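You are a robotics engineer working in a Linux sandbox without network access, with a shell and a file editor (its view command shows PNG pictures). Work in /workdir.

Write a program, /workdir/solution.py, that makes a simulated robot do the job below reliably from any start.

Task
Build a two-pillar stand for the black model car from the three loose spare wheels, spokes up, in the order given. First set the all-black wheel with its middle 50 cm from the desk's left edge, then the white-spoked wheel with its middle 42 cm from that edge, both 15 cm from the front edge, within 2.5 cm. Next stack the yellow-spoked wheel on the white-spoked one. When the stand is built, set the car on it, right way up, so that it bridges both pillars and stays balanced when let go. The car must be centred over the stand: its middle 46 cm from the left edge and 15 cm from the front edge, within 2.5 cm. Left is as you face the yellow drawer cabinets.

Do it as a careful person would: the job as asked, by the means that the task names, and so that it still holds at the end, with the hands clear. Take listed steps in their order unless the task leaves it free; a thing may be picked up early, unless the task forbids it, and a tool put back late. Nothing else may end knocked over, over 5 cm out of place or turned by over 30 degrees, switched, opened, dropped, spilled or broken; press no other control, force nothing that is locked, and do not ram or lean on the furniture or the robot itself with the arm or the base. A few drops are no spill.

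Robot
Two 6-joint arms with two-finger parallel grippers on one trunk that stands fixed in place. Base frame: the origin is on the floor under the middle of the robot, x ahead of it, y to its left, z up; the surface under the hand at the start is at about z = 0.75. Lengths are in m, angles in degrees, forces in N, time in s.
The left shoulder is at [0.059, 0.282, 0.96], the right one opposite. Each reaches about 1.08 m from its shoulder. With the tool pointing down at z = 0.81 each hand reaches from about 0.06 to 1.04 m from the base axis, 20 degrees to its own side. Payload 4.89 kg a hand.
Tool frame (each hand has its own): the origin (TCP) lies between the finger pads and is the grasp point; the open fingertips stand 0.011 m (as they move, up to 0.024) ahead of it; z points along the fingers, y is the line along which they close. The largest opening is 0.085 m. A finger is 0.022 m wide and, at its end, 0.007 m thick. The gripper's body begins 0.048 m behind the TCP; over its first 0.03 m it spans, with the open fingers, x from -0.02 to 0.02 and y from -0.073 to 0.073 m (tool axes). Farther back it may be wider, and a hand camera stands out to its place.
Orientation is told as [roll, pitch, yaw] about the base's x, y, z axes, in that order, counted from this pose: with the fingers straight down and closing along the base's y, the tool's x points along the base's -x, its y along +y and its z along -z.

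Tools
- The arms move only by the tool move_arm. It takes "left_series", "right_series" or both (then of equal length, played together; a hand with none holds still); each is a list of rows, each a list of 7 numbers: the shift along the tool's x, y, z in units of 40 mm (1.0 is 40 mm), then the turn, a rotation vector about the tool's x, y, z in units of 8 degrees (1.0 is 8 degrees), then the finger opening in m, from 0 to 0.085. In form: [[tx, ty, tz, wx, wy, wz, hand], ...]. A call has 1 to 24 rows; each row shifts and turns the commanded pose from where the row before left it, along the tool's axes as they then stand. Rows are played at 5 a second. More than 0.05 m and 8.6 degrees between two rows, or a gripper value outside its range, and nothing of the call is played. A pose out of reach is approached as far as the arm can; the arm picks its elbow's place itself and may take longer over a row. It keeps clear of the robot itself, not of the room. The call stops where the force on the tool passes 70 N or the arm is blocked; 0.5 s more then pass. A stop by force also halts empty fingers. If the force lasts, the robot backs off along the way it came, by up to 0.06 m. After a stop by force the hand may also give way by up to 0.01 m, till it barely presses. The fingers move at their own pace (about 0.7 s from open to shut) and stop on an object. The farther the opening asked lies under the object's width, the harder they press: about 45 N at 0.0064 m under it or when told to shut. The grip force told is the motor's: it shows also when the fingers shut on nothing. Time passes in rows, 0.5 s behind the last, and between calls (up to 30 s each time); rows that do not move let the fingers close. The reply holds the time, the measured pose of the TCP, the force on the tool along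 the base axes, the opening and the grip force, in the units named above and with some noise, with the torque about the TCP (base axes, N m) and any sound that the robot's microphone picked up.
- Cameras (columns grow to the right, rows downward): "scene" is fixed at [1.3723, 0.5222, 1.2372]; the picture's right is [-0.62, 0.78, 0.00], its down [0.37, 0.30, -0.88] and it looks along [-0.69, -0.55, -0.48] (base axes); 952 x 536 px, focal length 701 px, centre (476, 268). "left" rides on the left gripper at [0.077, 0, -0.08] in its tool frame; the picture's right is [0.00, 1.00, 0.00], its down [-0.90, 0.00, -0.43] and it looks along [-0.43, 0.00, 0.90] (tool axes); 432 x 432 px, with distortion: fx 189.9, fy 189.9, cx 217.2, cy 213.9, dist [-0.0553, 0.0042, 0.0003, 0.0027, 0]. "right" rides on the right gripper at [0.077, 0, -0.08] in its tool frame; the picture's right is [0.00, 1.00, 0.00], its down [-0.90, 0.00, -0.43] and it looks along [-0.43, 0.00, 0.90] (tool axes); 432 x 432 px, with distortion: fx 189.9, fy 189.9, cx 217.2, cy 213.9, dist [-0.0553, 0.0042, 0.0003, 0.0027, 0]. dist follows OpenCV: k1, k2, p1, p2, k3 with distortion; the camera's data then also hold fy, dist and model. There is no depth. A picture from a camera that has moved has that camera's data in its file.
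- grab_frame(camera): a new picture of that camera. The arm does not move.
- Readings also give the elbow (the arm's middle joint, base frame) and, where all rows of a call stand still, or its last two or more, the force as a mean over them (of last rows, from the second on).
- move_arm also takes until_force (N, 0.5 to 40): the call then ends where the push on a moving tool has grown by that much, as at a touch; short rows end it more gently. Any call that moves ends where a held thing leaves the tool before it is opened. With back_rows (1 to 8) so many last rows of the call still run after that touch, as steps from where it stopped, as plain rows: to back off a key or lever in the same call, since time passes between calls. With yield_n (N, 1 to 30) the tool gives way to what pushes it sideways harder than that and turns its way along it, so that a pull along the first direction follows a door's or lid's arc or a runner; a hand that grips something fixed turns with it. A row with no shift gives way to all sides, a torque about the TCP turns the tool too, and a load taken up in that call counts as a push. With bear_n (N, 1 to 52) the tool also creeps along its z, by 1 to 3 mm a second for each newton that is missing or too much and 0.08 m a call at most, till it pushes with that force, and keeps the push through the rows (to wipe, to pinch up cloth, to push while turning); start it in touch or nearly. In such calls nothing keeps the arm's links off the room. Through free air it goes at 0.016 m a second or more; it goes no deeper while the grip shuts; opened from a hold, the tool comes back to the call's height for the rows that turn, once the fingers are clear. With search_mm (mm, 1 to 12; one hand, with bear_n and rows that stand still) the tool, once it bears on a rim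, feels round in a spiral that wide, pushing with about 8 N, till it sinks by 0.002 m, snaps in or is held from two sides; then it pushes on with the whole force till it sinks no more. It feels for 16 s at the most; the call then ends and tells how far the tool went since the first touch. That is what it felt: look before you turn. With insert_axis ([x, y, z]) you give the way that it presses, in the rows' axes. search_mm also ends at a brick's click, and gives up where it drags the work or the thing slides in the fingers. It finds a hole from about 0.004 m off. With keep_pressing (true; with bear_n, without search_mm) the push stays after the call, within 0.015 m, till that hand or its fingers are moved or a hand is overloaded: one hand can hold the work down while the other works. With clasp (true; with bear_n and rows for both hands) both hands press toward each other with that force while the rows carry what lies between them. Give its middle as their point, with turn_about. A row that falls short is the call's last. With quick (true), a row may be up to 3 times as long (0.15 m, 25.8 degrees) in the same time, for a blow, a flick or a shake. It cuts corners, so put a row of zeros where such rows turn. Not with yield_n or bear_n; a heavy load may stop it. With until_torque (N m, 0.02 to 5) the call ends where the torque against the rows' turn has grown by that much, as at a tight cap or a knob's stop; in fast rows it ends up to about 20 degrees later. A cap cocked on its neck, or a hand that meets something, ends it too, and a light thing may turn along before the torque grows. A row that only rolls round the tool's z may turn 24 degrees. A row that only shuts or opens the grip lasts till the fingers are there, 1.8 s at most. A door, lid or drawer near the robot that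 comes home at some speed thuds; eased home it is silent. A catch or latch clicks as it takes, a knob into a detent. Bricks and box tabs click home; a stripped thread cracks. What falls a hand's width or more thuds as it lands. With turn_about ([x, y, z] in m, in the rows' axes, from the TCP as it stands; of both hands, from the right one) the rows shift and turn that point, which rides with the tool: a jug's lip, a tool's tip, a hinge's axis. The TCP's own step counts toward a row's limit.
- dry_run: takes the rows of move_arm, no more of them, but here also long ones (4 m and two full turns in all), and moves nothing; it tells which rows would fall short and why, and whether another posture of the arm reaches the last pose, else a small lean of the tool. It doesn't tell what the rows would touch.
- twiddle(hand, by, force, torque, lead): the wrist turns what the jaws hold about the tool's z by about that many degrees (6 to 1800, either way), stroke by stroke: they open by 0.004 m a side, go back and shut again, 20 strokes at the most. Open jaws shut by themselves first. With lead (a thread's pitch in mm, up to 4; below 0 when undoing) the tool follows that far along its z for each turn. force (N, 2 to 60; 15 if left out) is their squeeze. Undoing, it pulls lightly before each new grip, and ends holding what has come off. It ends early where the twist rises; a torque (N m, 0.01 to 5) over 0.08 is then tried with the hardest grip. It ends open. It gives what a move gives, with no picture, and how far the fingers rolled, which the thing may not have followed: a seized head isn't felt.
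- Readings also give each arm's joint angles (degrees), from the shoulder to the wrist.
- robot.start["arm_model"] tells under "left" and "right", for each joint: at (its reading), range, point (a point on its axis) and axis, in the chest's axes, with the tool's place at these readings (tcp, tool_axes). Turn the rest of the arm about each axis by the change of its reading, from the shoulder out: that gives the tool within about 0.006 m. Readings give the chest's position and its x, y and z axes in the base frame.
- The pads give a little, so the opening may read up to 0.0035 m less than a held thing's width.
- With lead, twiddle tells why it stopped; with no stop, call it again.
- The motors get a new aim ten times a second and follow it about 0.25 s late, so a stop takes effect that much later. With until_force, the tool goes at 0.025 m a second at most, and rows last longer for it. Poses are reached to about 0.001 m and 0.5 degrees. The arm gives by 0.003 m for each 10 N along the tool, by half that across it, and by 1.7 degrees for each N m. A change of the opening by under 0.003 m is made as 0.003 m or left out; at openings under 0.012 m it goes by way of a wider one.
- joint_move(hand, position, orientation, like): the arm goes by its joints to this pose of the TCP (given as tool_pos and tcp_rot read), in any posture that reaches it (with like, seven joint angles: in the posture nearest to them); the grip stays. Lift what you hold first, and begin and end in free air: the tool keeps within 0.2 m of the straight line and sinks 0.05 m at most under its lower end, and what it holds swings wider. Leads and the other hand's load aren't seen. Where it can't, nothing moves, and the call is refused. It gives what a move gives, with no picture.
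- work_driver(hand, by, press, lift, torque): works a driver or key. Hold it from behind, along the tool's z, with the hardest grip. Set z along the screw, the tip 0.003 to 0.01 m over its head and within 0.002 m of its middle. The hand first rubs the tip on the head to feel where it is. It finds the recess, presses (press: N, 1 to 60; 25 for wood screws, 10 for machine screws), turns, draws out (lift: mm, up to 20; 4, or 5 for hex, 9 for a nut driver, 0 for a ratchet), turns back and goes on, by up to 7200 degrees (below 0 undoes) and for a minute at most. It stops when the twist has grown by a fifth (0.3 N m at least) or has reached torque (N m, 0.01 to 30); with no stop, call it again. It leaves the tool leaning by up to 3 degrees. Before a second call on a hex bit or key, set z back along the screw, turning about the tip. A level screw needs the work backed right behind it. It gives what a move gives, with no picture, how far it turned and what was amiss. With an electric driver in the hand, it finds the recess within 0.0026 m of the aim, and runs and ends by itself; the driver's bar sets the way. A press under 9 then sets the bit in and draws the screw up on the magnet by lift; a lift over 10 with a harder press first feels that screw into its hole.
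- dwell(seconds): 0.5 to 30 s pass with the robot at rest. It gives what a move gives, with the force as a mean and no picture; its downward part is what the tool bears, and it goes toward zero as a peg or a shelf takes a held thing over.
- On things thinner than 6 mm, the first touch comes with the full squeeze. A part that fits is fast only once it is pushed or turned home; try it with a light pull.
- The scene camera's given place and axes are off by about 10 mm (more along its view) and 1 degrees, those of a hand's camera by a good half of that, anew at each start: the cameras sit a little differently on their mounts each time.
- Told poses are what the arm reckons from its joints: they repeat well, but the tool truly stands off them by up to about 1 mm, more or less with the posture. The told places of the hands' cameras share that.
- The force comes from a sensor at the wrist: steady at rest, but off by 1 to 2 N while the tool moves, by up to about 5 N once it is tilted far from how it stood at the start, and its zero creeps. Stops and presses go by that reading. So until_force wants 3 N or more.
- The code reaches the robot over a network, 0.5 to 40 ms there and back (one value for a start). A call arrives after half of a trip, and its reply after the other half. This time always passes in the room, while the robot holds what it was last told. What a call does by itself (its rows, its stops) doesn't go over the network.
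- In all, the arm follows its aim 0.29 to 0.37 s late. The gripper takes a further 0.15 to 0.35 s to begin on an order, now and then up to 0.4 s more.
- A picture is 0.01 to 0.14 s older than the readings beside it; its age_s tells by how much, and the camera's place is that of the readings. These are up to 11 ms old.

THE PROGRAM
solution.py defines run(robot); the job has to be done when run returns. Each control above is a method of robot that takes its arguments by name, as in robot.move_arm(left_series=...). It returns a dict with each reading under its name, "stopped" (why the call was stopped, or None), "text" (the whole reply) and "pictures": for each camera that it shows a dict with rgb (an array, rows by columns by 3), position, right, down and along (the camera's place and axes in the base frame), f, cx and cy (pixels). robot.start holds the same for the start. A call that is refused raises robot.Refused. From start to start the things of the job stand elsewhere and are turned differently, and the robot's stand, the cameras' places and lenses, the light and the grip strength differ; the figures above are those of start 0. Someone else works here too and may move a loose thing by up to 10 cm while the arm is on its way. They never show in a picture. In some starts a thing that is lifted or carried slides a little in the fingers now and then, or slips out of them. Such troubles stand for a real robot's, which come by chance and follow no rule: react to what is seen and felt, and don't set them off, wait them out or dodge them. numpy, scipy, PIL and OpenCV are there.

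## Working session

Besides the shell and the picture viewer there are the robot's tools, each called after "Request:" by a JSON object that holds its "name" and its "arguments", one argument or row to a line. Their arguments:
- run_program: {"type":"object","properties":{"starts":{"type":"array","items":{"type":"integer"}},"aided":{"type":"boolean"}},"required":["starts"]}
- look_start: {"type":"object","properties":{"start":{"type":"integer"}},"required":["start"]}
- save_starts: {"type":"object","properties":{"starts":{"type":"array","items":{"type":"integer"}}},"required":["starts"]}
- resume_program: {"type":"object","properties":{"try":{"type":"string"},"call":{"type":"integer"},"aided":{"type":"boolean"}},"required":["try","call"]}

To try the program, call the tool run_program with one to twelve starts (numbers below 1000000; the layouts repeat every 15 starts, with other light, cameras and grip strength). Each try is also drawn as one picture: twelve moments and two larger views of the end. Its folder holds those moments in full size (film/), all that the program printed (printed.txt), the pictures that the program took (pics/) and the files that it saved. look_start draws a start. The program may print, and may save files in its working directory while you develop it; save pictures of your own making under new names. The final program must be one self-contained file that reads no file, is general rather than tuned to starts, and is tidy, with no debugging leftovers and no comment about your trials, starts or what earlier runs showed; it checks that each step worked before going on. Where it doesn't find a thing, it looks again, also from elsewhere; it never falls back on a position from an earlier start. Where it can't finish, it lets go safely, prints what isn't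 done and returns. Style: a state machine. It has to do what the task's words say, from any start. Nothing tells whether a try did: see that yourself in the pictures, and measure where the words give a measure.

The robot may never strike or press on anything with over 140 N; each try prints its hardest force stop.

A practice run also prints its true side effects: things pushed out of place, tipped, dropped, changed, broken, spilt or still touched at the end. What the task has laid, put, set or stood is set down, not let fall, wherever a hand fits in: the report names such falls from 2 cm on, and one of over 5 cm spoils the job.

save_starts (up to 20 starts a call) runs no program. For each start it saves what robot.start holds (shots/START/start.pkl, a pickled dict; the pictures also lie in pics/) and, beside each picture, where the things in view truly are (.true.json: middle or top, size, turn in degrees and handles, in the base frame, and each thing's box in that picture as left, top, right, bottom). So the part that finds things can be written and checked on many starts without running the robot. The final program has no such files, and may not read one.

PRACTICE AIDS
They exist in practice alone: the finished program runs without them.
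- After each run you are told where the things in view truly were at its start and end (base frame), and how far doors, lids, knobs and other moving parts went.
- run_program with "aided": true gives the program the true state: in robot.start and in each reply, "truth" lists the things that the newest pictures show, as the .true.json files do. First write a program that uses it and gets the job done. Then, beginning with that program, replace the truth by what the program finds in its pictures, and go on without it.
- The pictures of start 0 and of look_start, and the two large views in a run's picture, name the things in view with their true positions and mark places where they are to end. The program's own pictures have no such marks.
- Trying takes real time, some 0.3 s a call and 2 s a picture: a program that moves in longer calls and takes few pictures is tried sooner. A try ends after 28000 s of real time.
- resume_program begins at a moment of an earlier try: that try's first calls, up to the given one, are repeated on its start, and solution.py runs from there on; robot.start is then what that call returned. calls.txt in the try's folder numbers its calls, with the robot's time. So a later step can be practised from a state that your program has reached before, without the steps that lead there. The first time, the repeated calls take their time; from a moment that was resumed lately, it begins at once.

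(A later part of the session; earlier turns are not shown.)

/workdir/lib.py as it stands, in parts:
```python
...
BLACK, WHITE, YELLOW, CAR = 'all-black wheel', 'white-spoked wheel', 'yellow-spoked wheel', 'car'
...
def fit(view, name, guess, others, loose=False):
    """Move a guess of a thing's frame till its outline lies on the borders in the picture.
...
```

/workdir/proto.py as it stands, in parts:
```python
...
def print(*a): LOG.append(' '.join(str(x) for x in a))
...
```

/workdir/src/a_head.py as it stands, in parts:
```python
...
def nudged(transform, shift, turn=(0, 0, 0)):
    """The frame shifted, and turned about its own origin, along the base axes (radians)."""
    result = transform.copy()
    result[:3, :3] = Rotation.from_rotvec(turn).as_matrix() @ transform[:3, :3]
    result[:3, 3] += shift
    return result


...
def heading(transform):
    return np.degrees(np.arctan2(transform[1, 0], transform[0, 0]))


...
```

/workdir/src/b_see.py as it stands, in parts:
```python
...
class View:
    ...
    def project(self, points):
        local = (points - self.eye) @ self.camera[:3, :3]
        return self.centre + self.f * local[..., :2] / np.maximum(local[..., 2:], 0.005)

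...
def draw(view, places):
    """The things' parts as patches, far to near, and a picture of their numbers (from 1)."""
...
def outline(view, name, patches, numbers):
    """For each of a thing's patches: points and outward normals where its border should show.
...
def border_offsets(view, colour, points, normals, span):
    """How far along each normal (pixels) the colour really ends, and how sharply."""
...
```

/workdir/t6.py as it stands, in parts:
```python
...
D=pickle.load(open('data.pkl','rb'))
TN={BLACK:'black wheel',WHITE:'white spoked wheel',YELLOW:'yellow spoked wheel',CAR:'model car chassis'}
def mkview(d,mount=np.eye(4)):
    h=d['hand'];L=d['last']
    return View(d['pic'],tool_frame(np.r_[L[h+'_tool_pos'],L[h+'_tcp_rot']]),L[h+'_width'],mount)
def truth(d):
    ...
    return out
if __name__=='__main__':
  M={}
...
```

```bash
cd /workdir; cat > t7.py <<'E'
from t6 import *
M=pickle.load(open('mounts.pkl','rb'))
rng=np.random.default_rng(0); R={}; bad=[]
t0=time.time()
for i,d in enumerate(D):
    v=mkview(d,M[d['run'],d['hand']]); T=truth(d); w=d['tag'].split()[0]
    for n in T:
        if TN[n] not in d['seen']: continue
        mine=TN[n] in d['tag']
        if not mine and w not in('survey','placed'): continue
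        loose=mine and (w in('lifted','over','set') or (n==CAR and w=='placed'))
        g=nudged(T[n],rng.normal(0,.003,3)*[1,1,loose],rng.normal(0,.03,3)*[loose,loose,n==CAR])
        f=fit(v,n,g,{k:T[k] for k in T if k!=n},loose)
        if f.shown<.35: continue
        e=(f.place[:3,3]-T[n][:3,3])*1000
        a=np.degrees(np.arccos(min(1,f.place[:3,2]@T[n][:3,2])))
        R.setdefault((n[:5],w,mine),[]).append([*e,a,heading(f.place)-heading(T[n]),f.score,f.shown])
        if f.score<.6 or np.abs(e).max()>4: bad.append((i,d['run'],d['tag'][:12],n[:5],np.round(e,1).tolist(),round(f.score,2),round(f.shown,2),round(np.linalg.norm(T[n][:3,3]-v.eye),2)))
print(time.time()-t0)
np.set_printoptions(linewidth=200,precision=1,suppress=True)
for k in sorted(R):
    x=np.array(R[k]); print(k,len(x),'mean',x[:,:3].mean(0),'max',np.abs(x[:,:5]).max(0),'score %.2f %.2f %.2f'%tuple(np.percentile(x[:,5],[0,10,50])),'shown %.2f'%x[:,6].min())
print(len(bad))
for b in bad[:int(sys.argv[1])]: print(*b)
E
python3 t7.py 25
```

```text
32.53843402862549
('all-b', 'down', True) 14 mean [ 0.1 -0.2  0. ] max [1.8 1.8 0.  0.  0. ] score 0.00 0.52 0.70 shown 0.87
('all-b', 'gripped', True) 1 mean [-0.1  1.   0. ] max [0.1 1.  0.  0.  0. ] score 0.64 0.64 0.64 shown 0.65
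('all-b', 'hover', True) 14 mean [-0.2 -0.4  0. ] max [1.2 1.6 0.  0.  0. ] score 1.00 1.00 1.00 shown 1.00
('all-b', 'lifted', True) 1 mean [-1.1  0.8  2.7] max [1.1 0.8 2.7 1.1 0. ] score 1.00 1.00 1.00 shown 0.62
('all-b', 'near', True) 19 mean [-0.3 -1.3  0. ] max [ 7.5 29.   0.   0.   0. ] score 0.00 0.66 0.97 shown 0.80
('all-b', 'over', True) 2 mean [-1.1 -0.6  3.3] max [1.5 1.3 3.5 1.8 0. ] score 1.00 1.00 1.00 shown 0.60
('all-b', 'placed', False) 28 mean [-0.4  0.2  0. ] max [1.5 2.4 0.  0.  0. ] score 0.94 0.96 0.98 shown 1.00
('all-b', 'placed', True) 14 mean [-0.2 -0.1  0. ] max [1.2 2.2 0.  0.  0. ] score 0.93 0.93 0.95 shown 1.00
('all-b', 'set', True) 2 mean [-1.2 -0.7  3.1] max [1.4 1.4 3.6 2.9 0. ] score 0.97 0.98 0.99 shown 0.62
('all-b', 'survey', False) 52 mean [-0.1 -0.4  0. ] max [1.5 3.  0.  0.  0. ] score 0.93 1.00 1.00 shown 0.46
('car', 'down', True) 17 mean [-0.4 -0.2  0. ] max [2.6 1.5 0.  0.  0.3] score 0.30 0.37 0.45 shown 0.54
('car', 'gripped', True) 17 mean [-0.2 -0.2  0. ] max [2.7 1.4 0.  0.  0.5] score 0.26 0.31 0.45 shown 0.42
('car', 'hover', True) 17 mean [-0.2 -0.   0. ] max [1.7 1.8 0.  0.  0.3] score 0.51 0.55 0.61 shown 0.91
('car', 'lifted', True) 17 mean [-0.4  0.2 -0.4] max [1.9 1.6 1.7 1.3 0.6] score 0.60 0.62 0.68 shown 0.43
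('car', 'lost', True) 3 mean [-1.1  0.4  0. ] max [2.  0.7 0.  0.  0.3] score 0.56 0.57 0.62 shown 0.90
('car', 'near', True) 17 mean [-0.3 -0.   0. ] max [2.1 1.8 0.  0.  0.4] score 0.38 0.41 0.48 shown 0.82
('car', 'over', True) 17 mean [-0.1  0.4  0.5] max [2.1 2.7 9.  6.7 0.9] score 0.00 0.48 0.66 shown 0.35
('car', 'placed', True) 14 mean [0.  0.3 0. ] max [1.  2.2 1.3 1.  0.5] score 0.67 0.70 0.73 shown 0.91
('car', 'set', True) 14 mean [-0.2  0.1  0.9] max [1.9 3.3 9.8 6.7 0.4] score 0.00 0.10 0.72 shown 0.44
('car', 'survey', False) 55 mean [-0.3 -0.4  0. ] max [2.1 2.  0.  0.  0.4] score 0.33 0.47 0.58 shown 0.51
('white', 'down', True) 15 mean [ 0.3 -0.3  0. ] max [1.9 2.  0.  0.  0. ] score 0.59 0.63 0.92 shown 1.00
('white', 'gripped', True) 15 mean [ 0.4 -0.   0. ] max [2.  1.9 0.  0.  0. ] score 0.60 0.61 0.80 shown 0.46
('white', 'hover', True) 16 mean [-0.1 -0.4  0. ] max [1.3 1.7 0.  0.  0. ] score 0.80 0.82 0.98 shown 1.00
('white', 'lifted', True) 16 mean [-0.1 -0.3  0.3] max [ 1.8  2.2 11.7 14.8  1. ] score 0.65 0.97 1.00 shown 0.43
('white', 'lost', True) 2 mean [ 0.6 -1.1  0. ] max [1.  1.5 0.  0.  0. ] score 0.94 0.95 0.97 shown 1.00
('white', 'near', True) 18 mean [ 0.1 -0.3  0. ] max [2.7 5.4 0.  0.  0. ] score 0.78 0.82 0.91 shown 1.00
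('white', 'over', True) 15 mean [ 0.5  0.  -0.5] max [ 4.3  3.5  8.  11.4  1.1] score 0.62 0.78 1.00 shown 0.46
('white', 'placed', False) 14 mean [ 0.1 -0.4  0. ] max [1.9 1.8 0.  0.  0. ] score 0.83 0.84 0.92 shown 1.00
('white', 'placed', True) 14 mean [-0.1 -0.4  0. ] max [1.  2.1 0.  0.  0. ] score 0.89 0.93 1.00 shown 1.00
('white', 'set', True) 14 mean [-2.  -2.1  3.2] max [ 9.8  8.9 12.7 18.2  0.4] score 0.44 0.92 0.97 shown 0.44
('white', 'survey', False) 84 mean [-0.3 -0.   0. ] max [2.  4.1 0.  0.  0. ] score 0.54 0.81 0.97 shown 0.37
('yello', 'down', True) 15 mean [-0.4 -0.2  0. ] max [1.1 1.3 0.  0.  0. ] score 0.69 0.75 0.82 shown 1.00
('yello', 'gripped', True) 15 mean [-0.5 -0.1  0. ] max [1.3 1.1 0.  0.  0. ] score 0.71 0.73 0.81 shown 0.44
('yello', 'hover', True) 15 mean [-0.1  0.   0. ] max [1.7 1.1 0.  0.  0. ] score 0.60 0.60 0.68 shown 1.00
('yello', 'lifted', True) 15 mean [ 0.3 -0.2  0.1] max [1.6 1.3 1.4 3.8 0. ] score 0.89 0.91 0.96 shown 0.44
('yello', 'lost', True) 1 mean [0.8 0.3 0. ] max [0.8 0.3 0.  0.  0. ] score 0.75 0.75 0.75 shown 1.00
('yello', 'near', True) 17 mean [-0.4 -0.   0. ] max [3.1 1.3 0.  0.  0. ] score 0.63 0.63 0.68 shown 1.00
('yello', 'over', True) 11 mean [-0.6 -0.1  0.7] max [ 2.1  1.3  2.3 16.6  2.2] score 0.53 0.97 1.00 shown 0.35
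('yello', 'placed', False) 27 mean [-0.1 -0.4  0. ] max [2.3 2.4 0.  0.  0. ] score 0.50 0.65 0.80 shown 0.55
('yello', 'placed', True) 14 mean [-0.8 -0.2  0. ] max [2.  1.5 0.  0.  0. ] score 0.49 0.53 0.61 shown 0.86
('yello', 'set', True) 9 mean [-1.6 -0.3  1.5] max [2.7 1.2 2.1 1.2 0.1] score 0.95 0.96 0.98 shown 0.35
('yello', 'survey', False) 61 mean [0.1 0.1 0. ] max [1.9 3.5 0.  0.  0. ] score 0.00 0.49 0.68 shown 0.50
146
0 start0 survey yello [-0.7, -0.2, 0.0] 0.0 1.0 0.41
1 start0 survey car [-0.7, -1.3, 0.0] 0.52 0.79 0.39
4 start0 survey yello [-0.7, -0.5, 0.0] 0.57 1.0 0.34
5 start0 survey car [0.4, -2.0, 0.0] 0.46 0.93 0.33
6 start0 survey white [-2.0, 2.1, 0.0] 0.59 0.95 0.45
6 start0 survey yello [-0.8, -0.2, 0.0] 0.47 1.0 0.33
7 start0 survey car [-0.3, -1.1, 0.0] 0.51 0.91 0.34
9 start0 near black w all-b [-7.5, -29.0, 0.0] 0.42 0.95 0.19
32 start0 placed yello yello [-2.0, -0.3, 0.0] 0.49 1.0 0.26
34 start0 near model c car [0.4, -0.6, 0.0] 0.56 0.82 0.18
35 start0 down model c car [0.7, -0.9, 0.0] 0.47 0.55 0.13
36 start0 gripped mode car [0.4, -0.7, 0.0] 0.46 0.48 0.13
41 start1 survey yello [0.2, -1.3, 0.0] 0.47 0.82 0.43
42 start1 survey car [-0.8, 1.4, 0.0] 0.6 0.89 0.38
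45 start1 survey yello [0.4, -1.3, 0.0] 0.54 1.0 0.36
46 start1 survey car [0.5, 0.3, 0.0] 0.45 0.9 0.33
47 start1 survey yello [0.2, -1.4, 0.0] 0.49 1.0 0.34
48 start1 survey car [-0.5, 1.6, 0.0] 0.54 0.94 0.32
58 start1 near white s white [2.7, 4.5, 0.0] 0.97 1.0 0.16
76 start1 near model c car [-0.0, 1.0, 0.0] 0.5 0.96 0.18
77 start1 down model c car [0.2, 0.3, 0.0] 0.4 0.6 0.13
78 start1 gripped mode car [0.5, 0.7, 0.0] 0.45 0.49 0.13
80 start1 over model c car [0.5, 1.0, -0.8] 0.58 0.49 0.13
81 start1 set model ca car [0.3, -1.7, 9.2] 0.0 0.47 0.13
84 start2 survey car [-0.4, 1.3, 0.0] 0.56 0.89 0.36
```

```bash
cd /workdir; cat > dbg.py <<'E'
from t6 import *
def overlay(v,n,place,others,size=480,crop=True,show=None):
    patches,numbers=draw(v,{**others,n:place}); borders,shown=outline(v,n,patches,numbers)
    px=np.vstack([p.pixels for p in patches if p.name==n]); c=px.mean(0); r=min(240,np.abs(px-c).max()*1.15+6)
    if not crop: c,r=np.array([240,240]),240
    k=size/(2*r); A=np.array([[k,0,size/2-k*c[0]],[0,k,size/2-k*c[1]]])
    src=v.rgb[...,::-1].copy() if show is None else np.dstack([v.colour[show]*255.]*3)
    src[~v.usable]=src[~v.usable]*.7+[40,0,40]
    im=cv2.warpAffine(src.astype(np.float32),A,(size,size),flags=cv2.INTER_CUBIC).clip(0,255).astype(np.uint8)
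    for b in borders:
        o,s=border_offsets(v,*b,3); p=v.project(b[1])
        for pi,ni,oi,si in zip(p,b[2],o,s):
            a=tuple((A@np.r_[pi,1]*16).astype(int)); e=tuple((A@np.r_[pi+ni*oi,1]*16).astype(int))
            col=(0,0,255) if si<.22 else (0,255,0) if abs(oi)<1 else (0,255,255)
            cv2.circle(im,a,24,col,-1,16,4)
            if si>=.22: cv2.line(im,a,e,col,1,16,4)
    return im
def sheet(ims,path,w=4):
    ims=list(ims)
    while len(ims)%w: ims.append(ims[0]*0)
    cv2.imwrite(path,np.vstack([np.hstack(ims[i:i+w]) for i in range(0,len(ims),w)]))
if __name__=='__main__':
    M=pickle.load(open('mounts.pkl','rb')); ims=[]
    for a in sys.argv[1:]:
        i,n,*show=a.split(':'); d=D[int(i)]; n={'b':BLACK,'w':WHITE,'y':YELLOW,'c':CAR}[n]
        v=mkview(d,M[d['run'],d['hand']]); T=truth(d); O={k:T[k] for k in T if k!=n}
        f=fit(v,n,T[n],O); im=overlay(v,n,f.place,O,show=show[0] if show else None); cv2.putText(im,f'{a} {f.score:.2f} {f.shown:.2f}',(3,15),0,.5,(255,255,255)); ims.append(im)
    sheet(ims,'pics/dbg.png',3 if len(ims)<10 else 4)
E
python3 dbg.py 76:c 77:c 46:c 32:y 32:y:yellow 0:y 58:w 11:b 12:b
```

```text
(no output)
```

View /workdir/pics/dbg.png

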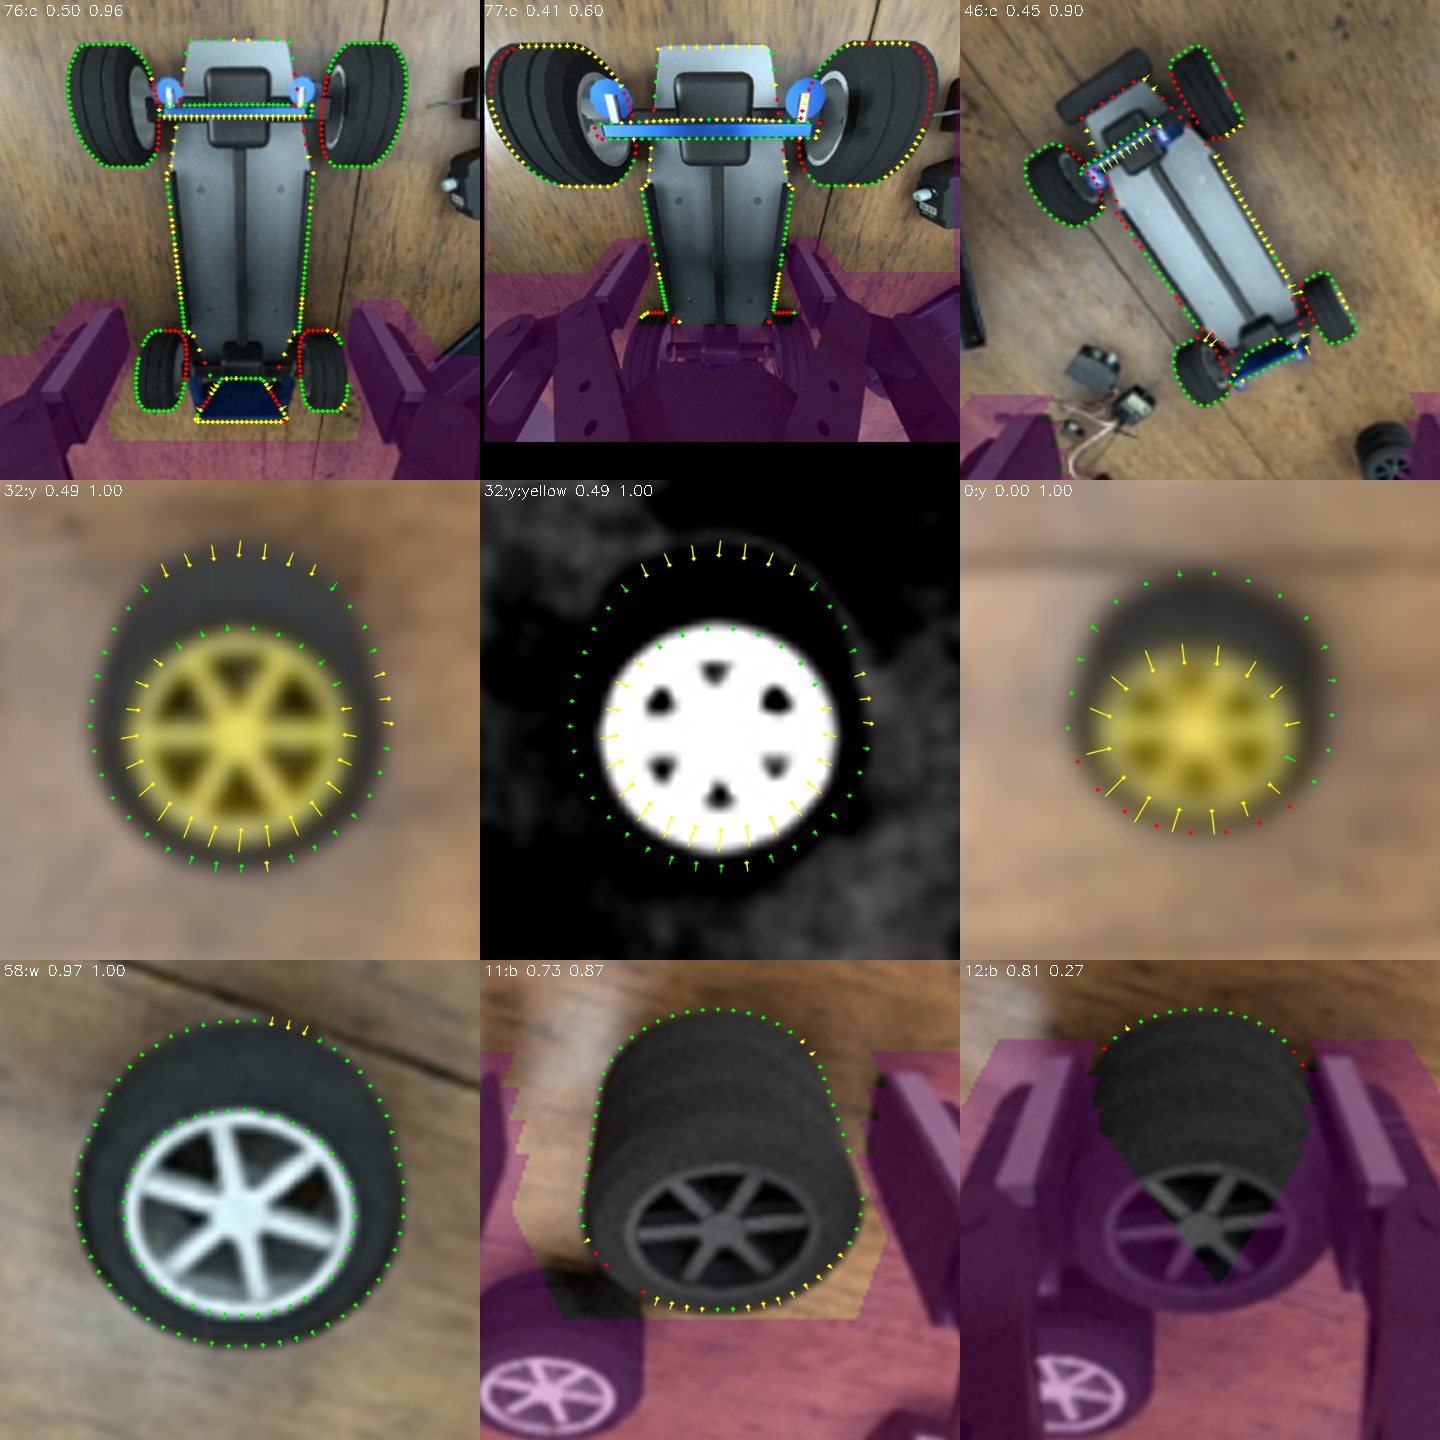

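```bash
cd /workdir && ls && cat src/a_head.py src/b_see.py
```

```text
data.pkl
dbg.py
events.py
lib.py
mkdata.py
mounts.pkl
pics
proto.py
runs
shots
solution.py
src
start0
t1.py
t2.py
t3.py
t4.py
t5.py
t6.py
t7.py
tab.py
vis.py
"""Build a two-pillar stand from three spare wheels and set the model car on it.

The hand cameras are first calibrated on the desk's grain. Things are found by fitting
their outlines to the pictures. A state machine then picks, carries and sets down one
thing at a time, and decides every next step from what it sees and feels.

A frame is a 4 x 4 matrix. A tool pose is [x, y, z, roll, pitch, yaw] in m and degrees.
A thing's frame has its origin under its middle; the car's length runs along its y.
"""
import itertools
from collections import Counter, namedtuple

import cv2
import numpy as np
from scipy import ndimage
from scipy.optimize import least_squares
from scipy.spatial.transform import Rotation

BLACK, WHITE, YELLOW, CAR = 'all-black wheel', 'white-spoked wheel', 'yellow-spoked wheel', 'car'
WHEELS = (BLACK, WHITE, YELLOW)
SIDE = {'left': 1, 'right': -1}

DESK_Z = 0.75
FROM_FRONT = 0.15
FROM_LEFT = {BLACK: 0.50, WHITE: 0.42, CAR: 0.46}

HEIGHT = {BLACK: 0.034, WHITE: 0.020, YELLOW: 0.020, CAR: 0.056}
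GRIP_WIDTH = {BLACK: 0.0455, WHITE: 0.0455, YELLOW: 0.0455, CAR: 0.068}
TYRE_RADIUS = 0.023
CAR_FLOOR = 0.009
CAR_AXLE = 0.074
FULLY_OPEN = 0.085


# ---------------------------------------------------------------- geometry

def frame(position=(0, 0, 0), angles=(0, 0, 0)):
    result = np.eye(4)
    result[:3, :3] = Rotation.from_euler('xyz', angles, degrees=True).as_matrix()
    result[:3, 3] = position
    return result


POINTING_DOWN = np.diag([-1.0, 1.0, -1.0, 1.0])


def tool_frame(pose):
    return frame(pose[:3], pose[3:]) @ POINTING_DOWN


def tool_pose(tool):
    angles = Rotation.from_matrix((tool @ POINTING_DOWN)[:3, :3]).as_euler('xyz', degrees=True)
    return np.concatenate([tool[:3, 3], angles])


def apply(transform, points):
    return points @ transform[:3, :3].T + transform[:3, 3]


def nudged(transform, shift, turn=(0, 0, 0)):
    """The frame shifted, and turned about its own origin, along the base axes (radians)."""
    result = transform.copy()
    result[:3, :3] = Rotation.from_rotvec(turn).as_matrix() @ transform[:3, :3]
    result[:3, 3] += shift
    return result


def raised(pose, height):
    return pose + [0, 0, height, 0, 0, 0]


def tilt(transform):
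    return np.degrees(np.arccos(np.clip(transform[2, 2], -1, 1)))


def heading(transform):
    return np.degrees(np.arctan2(transform[1, 0], transform[0, 0]))


def apart(a, b):
    return np.linalg.norm(a[:2, 3] - b[:2, 3])


def unit(vector):
    return vector / np.linalg.norm(vector, axis=-1, keepdims=True)


def ramp(value, zero, one):
    return np.clip((value - zero) / (one - zero), 0, 1)


def lattice(*axes):
    return np.array(list(itertools.product(*axes)), float)


# ---------------------------------------------------------------- shapes, as convex parts

Part = namedtuple('Part', 'colour corners')


def ring(radius, z):
    angle = np.linspace(0, 2 * np.pi, 24, endpoint=False)
    return np.column_stack([radius * np.cos(angle), radius * np.sin(angle), np.full(24, z)])


def tyre(height):
    shoulder = TYRE_RADIUS - 0.003
    return np.vstack([ring(shoulder, 0), ring(TYRE_RADIUS, 0.003),
                      ring(TYRE_RADIUS, height - 0.003), ring(shoulder, height)])


def wheel_shape(name, spokes):
    return [Part('dark', tyre(HEIGHT[name])), Part(spokes, ring(0.0158, HEIGHT[name]))]


def car_shape():
    both = (-1, 1)
    parts = [Part('grey', np.vstack([lattice((-0.034, 0.034), (-0.047, 0.047), (CAR_FLOOR, 0.011)),
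                                     lattice((-0.021, 0.021), (-0.1, 0.1), (CAR_FLOOR, 0.011))]))]
    for s in both:
        parts.append(Part('grey', lattice((0.031 * s, 0.034 * s), (-0.047, 0.047), (0.011, 0.02))))
        parts.append(Part('blue', np.vstack([
            lattice((-0.024, 0.024), (0.073 * s, 0.076 * s), [HEIGHT[CAR]]),
            lattice((-0.012, 0.012), (0.073 * s, 0.076 * s), [0.031])])))
    for sx, sy in itertools.product(both, both):
        hub = frame((0.049 * sx - 0.01, CAR_AXLE * sy, TYRE_RADIUS), (0, 90, 0))
        parts.append(Part('dark', apply(hub, tyre(0.02))))
    return parts


SHAPE = {BLACK: wheel_shape(BLACK, 'black'), WHITE: wheel_shape(WHITE, 'white'),
         YELLOW: wheel_shape(YELLOW, 'yellow'), CAR: car_shape()}


def fingertip(opening):
    """How far the fingertips stand ahead of the TCP; the fingers swing on parallel links."""
    return 0.011 + 0.94 * (np.sqrt(0.05715 ** 2 - (opening / 2 - 0.005) ** 2) - 0.0431)


# ---------------------------------------------------------------- pictures

class View:
    """A hand camera's picture, freed of distortion, with a soft map for each colour."""
    SIZE = 480

    def __init__(self, picture, tool, opening, mount):
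        self.f, self.centre = picture['f'], self.SIZE / 2
        lens = np.array([[self.f, 0, picture['cx'] - 0.5],
                         [0, picture.get('fy', self.f), picture['cy'] - 0.5], [0, 0, 1]])
        ideal = np.array([[self.f, 0, self.centre], [0, self.f, self.centre], [0, 0, 1]])
        source = cv2.initUndistortRectifyMap(lens, np.array(picture.get('dist', np.zeros(5))), None,
                                             ideal, (self.SIZE, self.SIZE), cv2.CV_32FC1)
        rgb = picture['rgb'].astype(np.float32)
        self.rgb = cv2.remap(rgb, *source, cv2.INTER_LINEAR, borderMode=cv2.BORDER_REPLICATE)
        self.covered = cv2.remap(np.ones_like(rgb[..., 0]), *source, cv2.INTER_LINEAR) > 0.99
        self.told = frame(picture['position'])
        axes = np.column_stack([picture['right'], picture['down'], picture['along']])
        self.told[:3, :3] = Rotation.from_matrix(axes).as_matrix()
        self.tool, self.opening = tool, opening
        self.colour = self._colour_maps()
        self.remount(mount)

    def remount(self, mount):
        """Take the camera to sit off its told place by the frame `mount`."""
        self.camera = self.told @ mount
        self.eye = self.camera[:3, 3]
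        self.usable = self.covered & ~self._hand_mask()

    def _colour_maps(self):
        smooth = cv2.GaussianBlur(self.rgb, (0, 0), 0.6) + 4
        r, g, b = smooth.transpose(2, 0, 1)
        brown = smooth[(r > 60) & (r > 1.2 * b) & (r > 1.08 * g) & (g > 0.55 * r) & (g > b)]
        wood = np.array([1, 0.77, 0.53])
        gain = np.full(3, 1 / 180)
        if len(brown) > 500:
            depth = brown[:, 0] / brown[:, 2]
            gain = wood / np.median(brown[depth >= np.median(depth)], axis=0)
        r, g, b = (smooth * gain).astype(np.float32).transpose(2, 0, 1)
        warmth = (r - b) / (r + b)
        white = ramp(g, 0.55, 0.9) * ramp(warmth, 0.14, 0.07)
        yellow = ramp(g, 0.4, 0.7) * ramp((g - b) / g, 0.12, 0.25) * ramp(g / r, 0.8, 0.88)
        grain = (warmth > 0.12) & (r > 0.3) & (g > 0.58 * r) & (g - b < 0.68 * (r - b))
        glare = (warmth > 0.03) & (r > 0.85) & (g - b < 0.75 * (r - b))
        return {'wood': grain | glare, 'white': white, 'yellow': yellow,
                'dark': ramp(r + 1.3 * (r - b), 1.15, 0.5), 'grey': ramp(warmth, 0.22, 0.03),
                'black': 1 - np.maximum(white, yellow), 'blue': ramp(warmth, -0.1, -0.3)}

    def _hand_mask(self):
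        """The pixels whose rays pass through the fingers, their links or the gripper's body."""
        camera = np.linalg.inv(self.tool) @ self.camera
        v, u = np.indices((self.SIZE, self.SIZE))
        rays = self.local_rays(np.stack([u, v], -1)) @ camera[:3, :3].T
        half, tip = self.opening / 2, fingertip(self.opening)
        mask = np.zeros(u.shape, bool)
        for x in (0.021, 0.012, 0.004, -0.004, -0.012, -0.021):
            reach = (x - camera[0, 3]) / np.minimum(rays[..., 0], -1e-6)
            y, z = np.abs(camera[1, 3] + reach * rays[..., 1]), camera[2, 3] + reach * rays[..., 2]
            mask |= (z < -0.044) | ((z < tip - 0.034) & (y > half - 0.006 + 0.6 * (z - tip + 0.034)))
            if abs(x) < 0.02:
                mask |= (z < tip + 0.002) & (y > half - 0.002) & (y < half + 0.017)
        return mask

    def local_rays(self, pixels):
        plane = (np.asarray(pixels, float) - self.centre) / self.f
        return np.concatenate([plane, np.ones_like(plane[..., :1])], -1)

    def depth(self, points):
        return (points - self.eye) @ self.camera[:3, 2]

    def project(self, points):
        local = (points - self.eye) @ self.camera[:3, :3]
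        return self.centre + self.f * local[..., :2] / np.maximum(local[..., 2:], 0.005)

    def on_level(self, pixels, z):
        rays = self.local_rays(pixels) @ self.camera[:3, :3].T
        return self.eye + rays * (z - self.eye[2]) / np.minimum(rays[..., 2:], -1e-3)


def sample(image, pixels, how=cv2.INTER_LINEAR):
    """The image's values at an array of pixels; 0 outside it."""
    pixels = np.clip(pixels, -9, 9999).astype(np.float32)
    grid = pixels.reshape(len(pixels), -1, 2)
    return cv2.remap(image.astype(np.float32), grid, None, how).reshape(pixels.shape[:-1])


def desk_grid(cell):
    """Points on the desk's level all over the robot's workspace."""
    x, y = np.meshgrid(np.arange(0.35, 1.2, cell), np.arange(-0.9, 0.9, cell), indexing='ij')
    return np.stack([x, y, np.full_like(x, DESK_Z)], -1)


def peak_offset(before, peak, after):
    return 0.5 * (before - after) / np.minimum(before - 2 * peak + after, -1e-6)


def grain_matches(views):
    """For each pair of views, the rays along which both see the same spots of wood grain."""
    cell, half, span = 0.0015, 12, 16
    grid = desk_grid(cell)
    grains, clear = [], []
    for view in views:
        pixels = view.project(grid)
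        shade = sample(np.log(view.rgb.mean(2) + 10), pixels)
        grains.append(cv2.GaussianBlur(shade, (0, 0), 0.8) - cv2.GaussianBlur(shade, (0, 0), 4))
        steep = np.linalg.norm(grid - view.eye, axis=-1) < 1.5 * (view.eye[2] - DESK_Z)
        wood = steep & (sample(view.colour['wood'] & view.covered, pixels) > 0.5)
        clear.append(ndimage.uniform_filter(wood.astype(float), 2 * half + 5) > 0.99)
    matches = []
    wide = half + span
    for a, b in itertools.combinations(range(len(views)), 2):
        spots = []
        for i, j in np.argwhere((clear[a] & clear[b])[wide:-wide:half, wide:-wide:half]) * half + wide:
            score = cv2.matchTemplate(grains[b][i - wide:i + wide + 1, j - wide:j + wide + 1],
                                      grains[a][i - half:i + half + 1, j - half:j + half + 1],
                                      cv2.TM_CCOEFF_NORMED)
            k, m = np.unravel_index(score.argmax(), score.shape)
            if score[k, m] > 0.5 and 0 < min(k, m) and max(k, m) < 2 * span:
                shift = [k - span + peak_offset(*score[k - 1:k + 2, m]),
                         m - span + peak_offset(*score[k, m - 1:m + 2]), 0]
                spots.append([grid[i, j], grid[i, j] + cell * np.array(shift)])
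        if spots:
            matches.append([(views[n], views[n].local_rays(views[n].project(points)))
                            for n, points in zip((a, b), np.swapaxes(spots, 0, 1))])
    return matches


def calibrate(views):
    """The mount error that makes one camera's views of the desk agree, or None."""
    def mount(error):
        return nudged(np.eye(4), error[:3], error[3:])

    def on_desk(view, rays, error):
        camera = view.told @ mount(error)
        rays = rays @ camera[:3, :3].T
        return camera[:2, 3] + rays[:, :2] * (DESK_Z - camera[2, 3]) / rays[:, 2:]

    def misfit(error):
        gaps = [(on_desk(*a, error) - on_desk(*b, error)).ravel() / 0.0005 for a, b in matches]
        return np.concatenate(gaps + [error / 0.015])

    error = np.zeros(6)
    for loss in ('soft_l1', 'cauchy'):
        matches = grain_matches(views)
        if sum(len(a[1]) > 15 for a, _ in matches) < 3:
            return None
        error = least_squares(misfit, error, loss=loss, x_scale=0.01).x
        for view in views:
            view.remount(mount(error))
    return mount(error) if np.median(np.abs(misfit(error))) < 1.5 else None


def desk_edge(views, outward):
    """The desk's edge toward `outward`, as (normal, distance from the origin), or None."""
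    cell, run = 0.002, 10
    grid = desk_grid(cell)
    axis = int(outward[1] != 0)
    grid = np.moveaxis(grid, axis, 0)[::int(outward[axis])]
    found = []
    for view in views:
        pixels = view.project(grid)
        seen = (sample(view.usable, pixels) > 0.99) & (np.linalg.norm(grid - view.eye, axis=-1) < 0.6)
        wood = sample(view.colour['wood'], pixels) > 0.5
        solid = ndimage.binary_opening(wood & seen, np.ones((run, 3)))
        for column in np.flatnonzero(solid.any(0))[::3]:
            last = np.flatnonzero(solid[:, column])[-1]
            point = grid[last, column, :2] + 0.5 * cell * np.array(outward)
            if seen[last:last + 2 * run, column].sum() == 2 * run and (point - view.eye[:2]) @ outward > 0:
                found.append(point)
    if len(found) < 25:
        return None
    found = np.array(found)
    support = np.zeros(len(found), bool)
    for angle in np.radians(np.arange(-15, 15.1, 0.5)) + np.arctan2(outward[1], outward[0]):
        distance = found @ [np.cos(angle), np.sin(angle)]
        ordered = np.sort(distance)
        start = ordered[np.argmax(np.searchsorted(ordered, ordered + 0.006) - np.arange(len(ordered)))]
        near = (distance >= start) & (distance < start + 0.006)
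        support = max(support, near, key=np.sum)
    points = found[support]
    if len(points) < max(25, 0.4 * len(found)) or np.ptp(points[:, 1 - axis]) < 0.15:
        return None
    normal = np.linalg.svd(points - points.mean(0), full_matrices=False)[2][1]
    normal *= np.sign(normal @ outward)
    return normal, points.mean(0) @ normal


# ---------------------------------------------------------------- finding things by their outlines

Fit = namedtuple('Fit', 'place score shown')
Patch = namedtuple('Patch', 'name colour corners pixels far')
GOOD_SCORE = 0.6


def draw(view, places):
    """The things' parts as patches, far to near, and a picture of their numbers (from 1)."""
    patches = []
    for name in sorted(places, key=lambda n: -np.linalg.norm(places[n][:3, 3] - view.eye)
                       + 3 * places[n][2, 3]):
        parts = [Part(part.colour, apply(places[name], part.corners)) for part in SHAPE[name]]
        if name == CAR:
            parts[1:] = sorted(parts[1:], key=lambda p: -np.linalg.norm(p.corners.mean(0) - view.eye))
        elif (view.eye - parts[1].corners[0]) @ places[name][:3, 2] < 0:
            del parts[1]
        for part in parts:
            depth = view.depth(part.corners)
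            if depth.min() > 0.01:
                pixels = view.project(part.corners)
                hull = cv2.convexHull(pixels.astype(np.float32), returnPoints=False).ravel()
                patches.append(Patch(name, part.colour, part.corners[hull], pixels[hull], depth.max()))
    numbers = np.zeros((view.SIZE, view.SIZE), np.uint8)
    for number, patch in enumerate(patches, 1):
        cv2.fillConvexPoly(numbers, np.round(patch.pixels * 16).astype(np.int32), number, shift=4)
    return patches, numbers


def outline(view, name, patches, numbers):
    """For each of a thing's patches: points and outward normals where its border should show.

    Also gives the share of all its free borders that is neither hidden nor out of view.
    """
    borders, total = [], 0
    for number, patch in enumerate(patches, 1):
        if patch.name != name or patch.colour == 'black':
            continue
        corners = np.vstack([patch.corners, patch.corners[:1]])
        sides = np.roll(patch.pixels, -1, 0) - patch.pixels
        length = np.concatenate([[0], np.cumsum(np.linalg.norm(sides, axis=1))])
        along = np.linspace(0, length[-1], int(np.clip(length[-1] / 3, 16, 60)), endpoint=False)
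        points = np.column_stack([np.interp(along, length, c) for c in corners.T])
        side = sides[np.searchsorted(length, along, 'right') - 1]
        normals = unit(np.column_stack([side[:, 1], -side[:, 0]]))
        probes = view.project(points)[:, None] + normals[:, None] * np.array([-1.2, 2.5])[:, None]
        inner, outer = sample(numbers, probes, cv2.INTER_NEAREST).astype(int).T
        own = np.array([False] + [p.name == name for p in patches])
        free = ~own[outer] | (patch.colour in ('white', 'yellow', 'blue'))
        shows = free & (inner == number) & ((outer == 0) | own[outer])
        shows &= sample(view.usable, probes).min(1) > 0.99
        total += free.sum()
        if shows.any():
            borders.append((patch.colour, points[shows], normals[shows]))
    return borders, sum(len(b[1]) for b in borders) / max(total, 1)


def border_offsets(view, colour, points, normals, span):
    """How far along each normal (pixels) the colour really ends, and how sharply."""
    steps = np.arange(-span - 3, span + 3.1, 0.5)
    probes = view.project(points)[:, None] + normals[:, None] * steps[:, None]
    fall = ndimage.correlate1d(sample(view.colour[colour], probes), [1, 1, 1, 0, -1, -1, -1], axis=1) / 3
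    fall *= ndimage.minimum_filter1d(sample(view.usable, probes), 7, axis=1)
    best = np.argmax((fall * (1 - 0.5 * (steps / span) ** 2))[:, 6:-6], axis=1) + 6
    rows = np.arange(len(best))
    fine = np.clip(peak_offset(*(fall[rows, best + k] for k in (-1, 0, 1))), -1, 1)
    return steps[best] + 0.5 * fine, fall[rows, best]


def fit(view, name, guess, others, loose=False):
    """Move a guess of a thing's frame till its outline lies on the borders in the picture.

    It keeps its height and tilt unless `loose`. The score is the share of the outline
    that is met, and 0 if the colours inside are wrong.
    """
    freedom = np.array([0.03, 0.03, 0.02 * loose, 0.2 * loose, 0.2 * loose, 0.2 * (name == CAR)])
    nudges = np.diag(freedom * 0.01)
    place, moved = guess, np.zeros(6)
    for span in (12, 10, 7, 5, 3, 3, 3):
        patches, numbers = draw(view, {**others, name: place})
        borders, shown = outline(view, name, patches, numbers)
        if sum(len(b[1]) for b in borders) < 12:
            return Fit(guess, 0.0, 0.0)
        found = [border_offsets(view, *border, span) for border in borders]
        offset, sharpness = (np.concatenate(column) for column in zip(*found))
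        points, normals = (np.vstack([b[k] for b in borders]) for k in (1, 2))
        arms = points - place[:3, 3]
        slopes = np.column_stack([
            ((view.project(points + n[:3] + np.cross(n[3:], arms)) - view.project(points))
             * normals).sum(1) / 0.01 for n in nudges])
        step = np.zeros(6)
        for width in (span, span / 2, span / 4):
            weight = ramp(sharpness, 0.15, 0.5) / (1 + ((offset - slopes @ step) / width) ** 2) ** 2
            step = np.linalg.solve(slopes.T * weight @ slopes + 2 * np.eye(6),
                                   slopes.T * weight @ offset - 2 * moved)
        moved += step
        place = nudged(place, *np.split(step * freedom, 2))
    slack = np.clip(0.0008 * view.f / view.depth(place[:3, 3]), 0.9, 2.0)
    score = np.mean((np.abs(offset) < slack) & (sharpness > 0.22))
    return Fit(place, score * colours_agree(view, name, patches, numbers), shown)


def colours_agree(view, name, patches, numbers):
    for colour, least in (('dark', 0.55), ('black', 0.8), ('white', 0.25), ('yellow', 0.2), ('blue', 0.3)):
        own = np.array([False] + [p.name == name and p.colour == colour for p in patches])
        values = view.colour[colour][own[numbers] & view.usable]
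        if len(values) > 30 and values.mean() < least:
            return False
    return True


def wheel_guesses(view, name, others):
    """Middles of wheel-sized blobs that show the right spokes and no other known thing."""
    solid = ndimage.binary_closing(view.colour['dark'] > 0.5, np.ones((3, 3)))
    solid = (ndimage.binary_fill_holes(solid & view.usable) | (view.colour['wood'] == 0)) & view.usable
    solid &= draw(view, others)[1] == 0
    radius = cv2.GaussianBlur(cv2.distanceTransform(solid.astype(np.uint8), cv2.DIST_L2, 5), (0, 0), 1.5)
    peaks = np.argwhere((radius == ndimage.maximum_filter(radius, 11)) & (radius > 5))
    guesses = []
    for row, column in peaks:
        middle = view.on_level([column, row], DESK_Z + HEIGHT[name] / 2)
        pixels = TYRE_RADIUS * view.f / view.depth(middle)
        if 0.55 < radius[row, column] / pixels < 1.6 and np.linalg.norm(middle - view.eye) < 0.55:
            n = int(pixels)
            window = np.s_[max(row - n, 0):row + n, max(column - n, 0):column + n]
            if view.colour['dark'][window].mean() > 0.25:
                guesses.append((view.colour[SHAPE[name][1].colour][window].mean(), (column, row)))
    return [pixel for _, pixel in sorted(guesses, reverse=True)[:12]]


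def car_guesses(view):
    """Frames for the car from pairs of blue blobs that lie as far apart as its towers."""
    blue = ndimage.binary_closing((view.colour['blue'] > 0.6) & view.usable, np.ones((3, 3)))
    _, _, stats, middles = cv2.connectedComponentsWithStats(blue.astype(np.uint8))
    largest = np.argsort(-stats[1:, cv2.CC_STAT_AREA])[:10] + 1
    middles = [middles[k] for k in largest if stats[k, cv2.CC_STAT_AREA] > 12]
    for pair, lift in itertools.product(itertools.combinations(middles, 2), (0, 0.025)):
        a, b = view.on_level(np.array(pair), DESK_Z + lift + 0.047)
        if abs(np.linalg.norm(b - a) - 2 * CAR_AXLE - 0.004) < 0.025:
            yaw = np.degrees(np.arctan2(b[1] - a[1], b[0] - a[0])) % 180 - 90
            yield frame((a + b) / 2 - [0, 0, 0.047], (0, 0, yaw))
```

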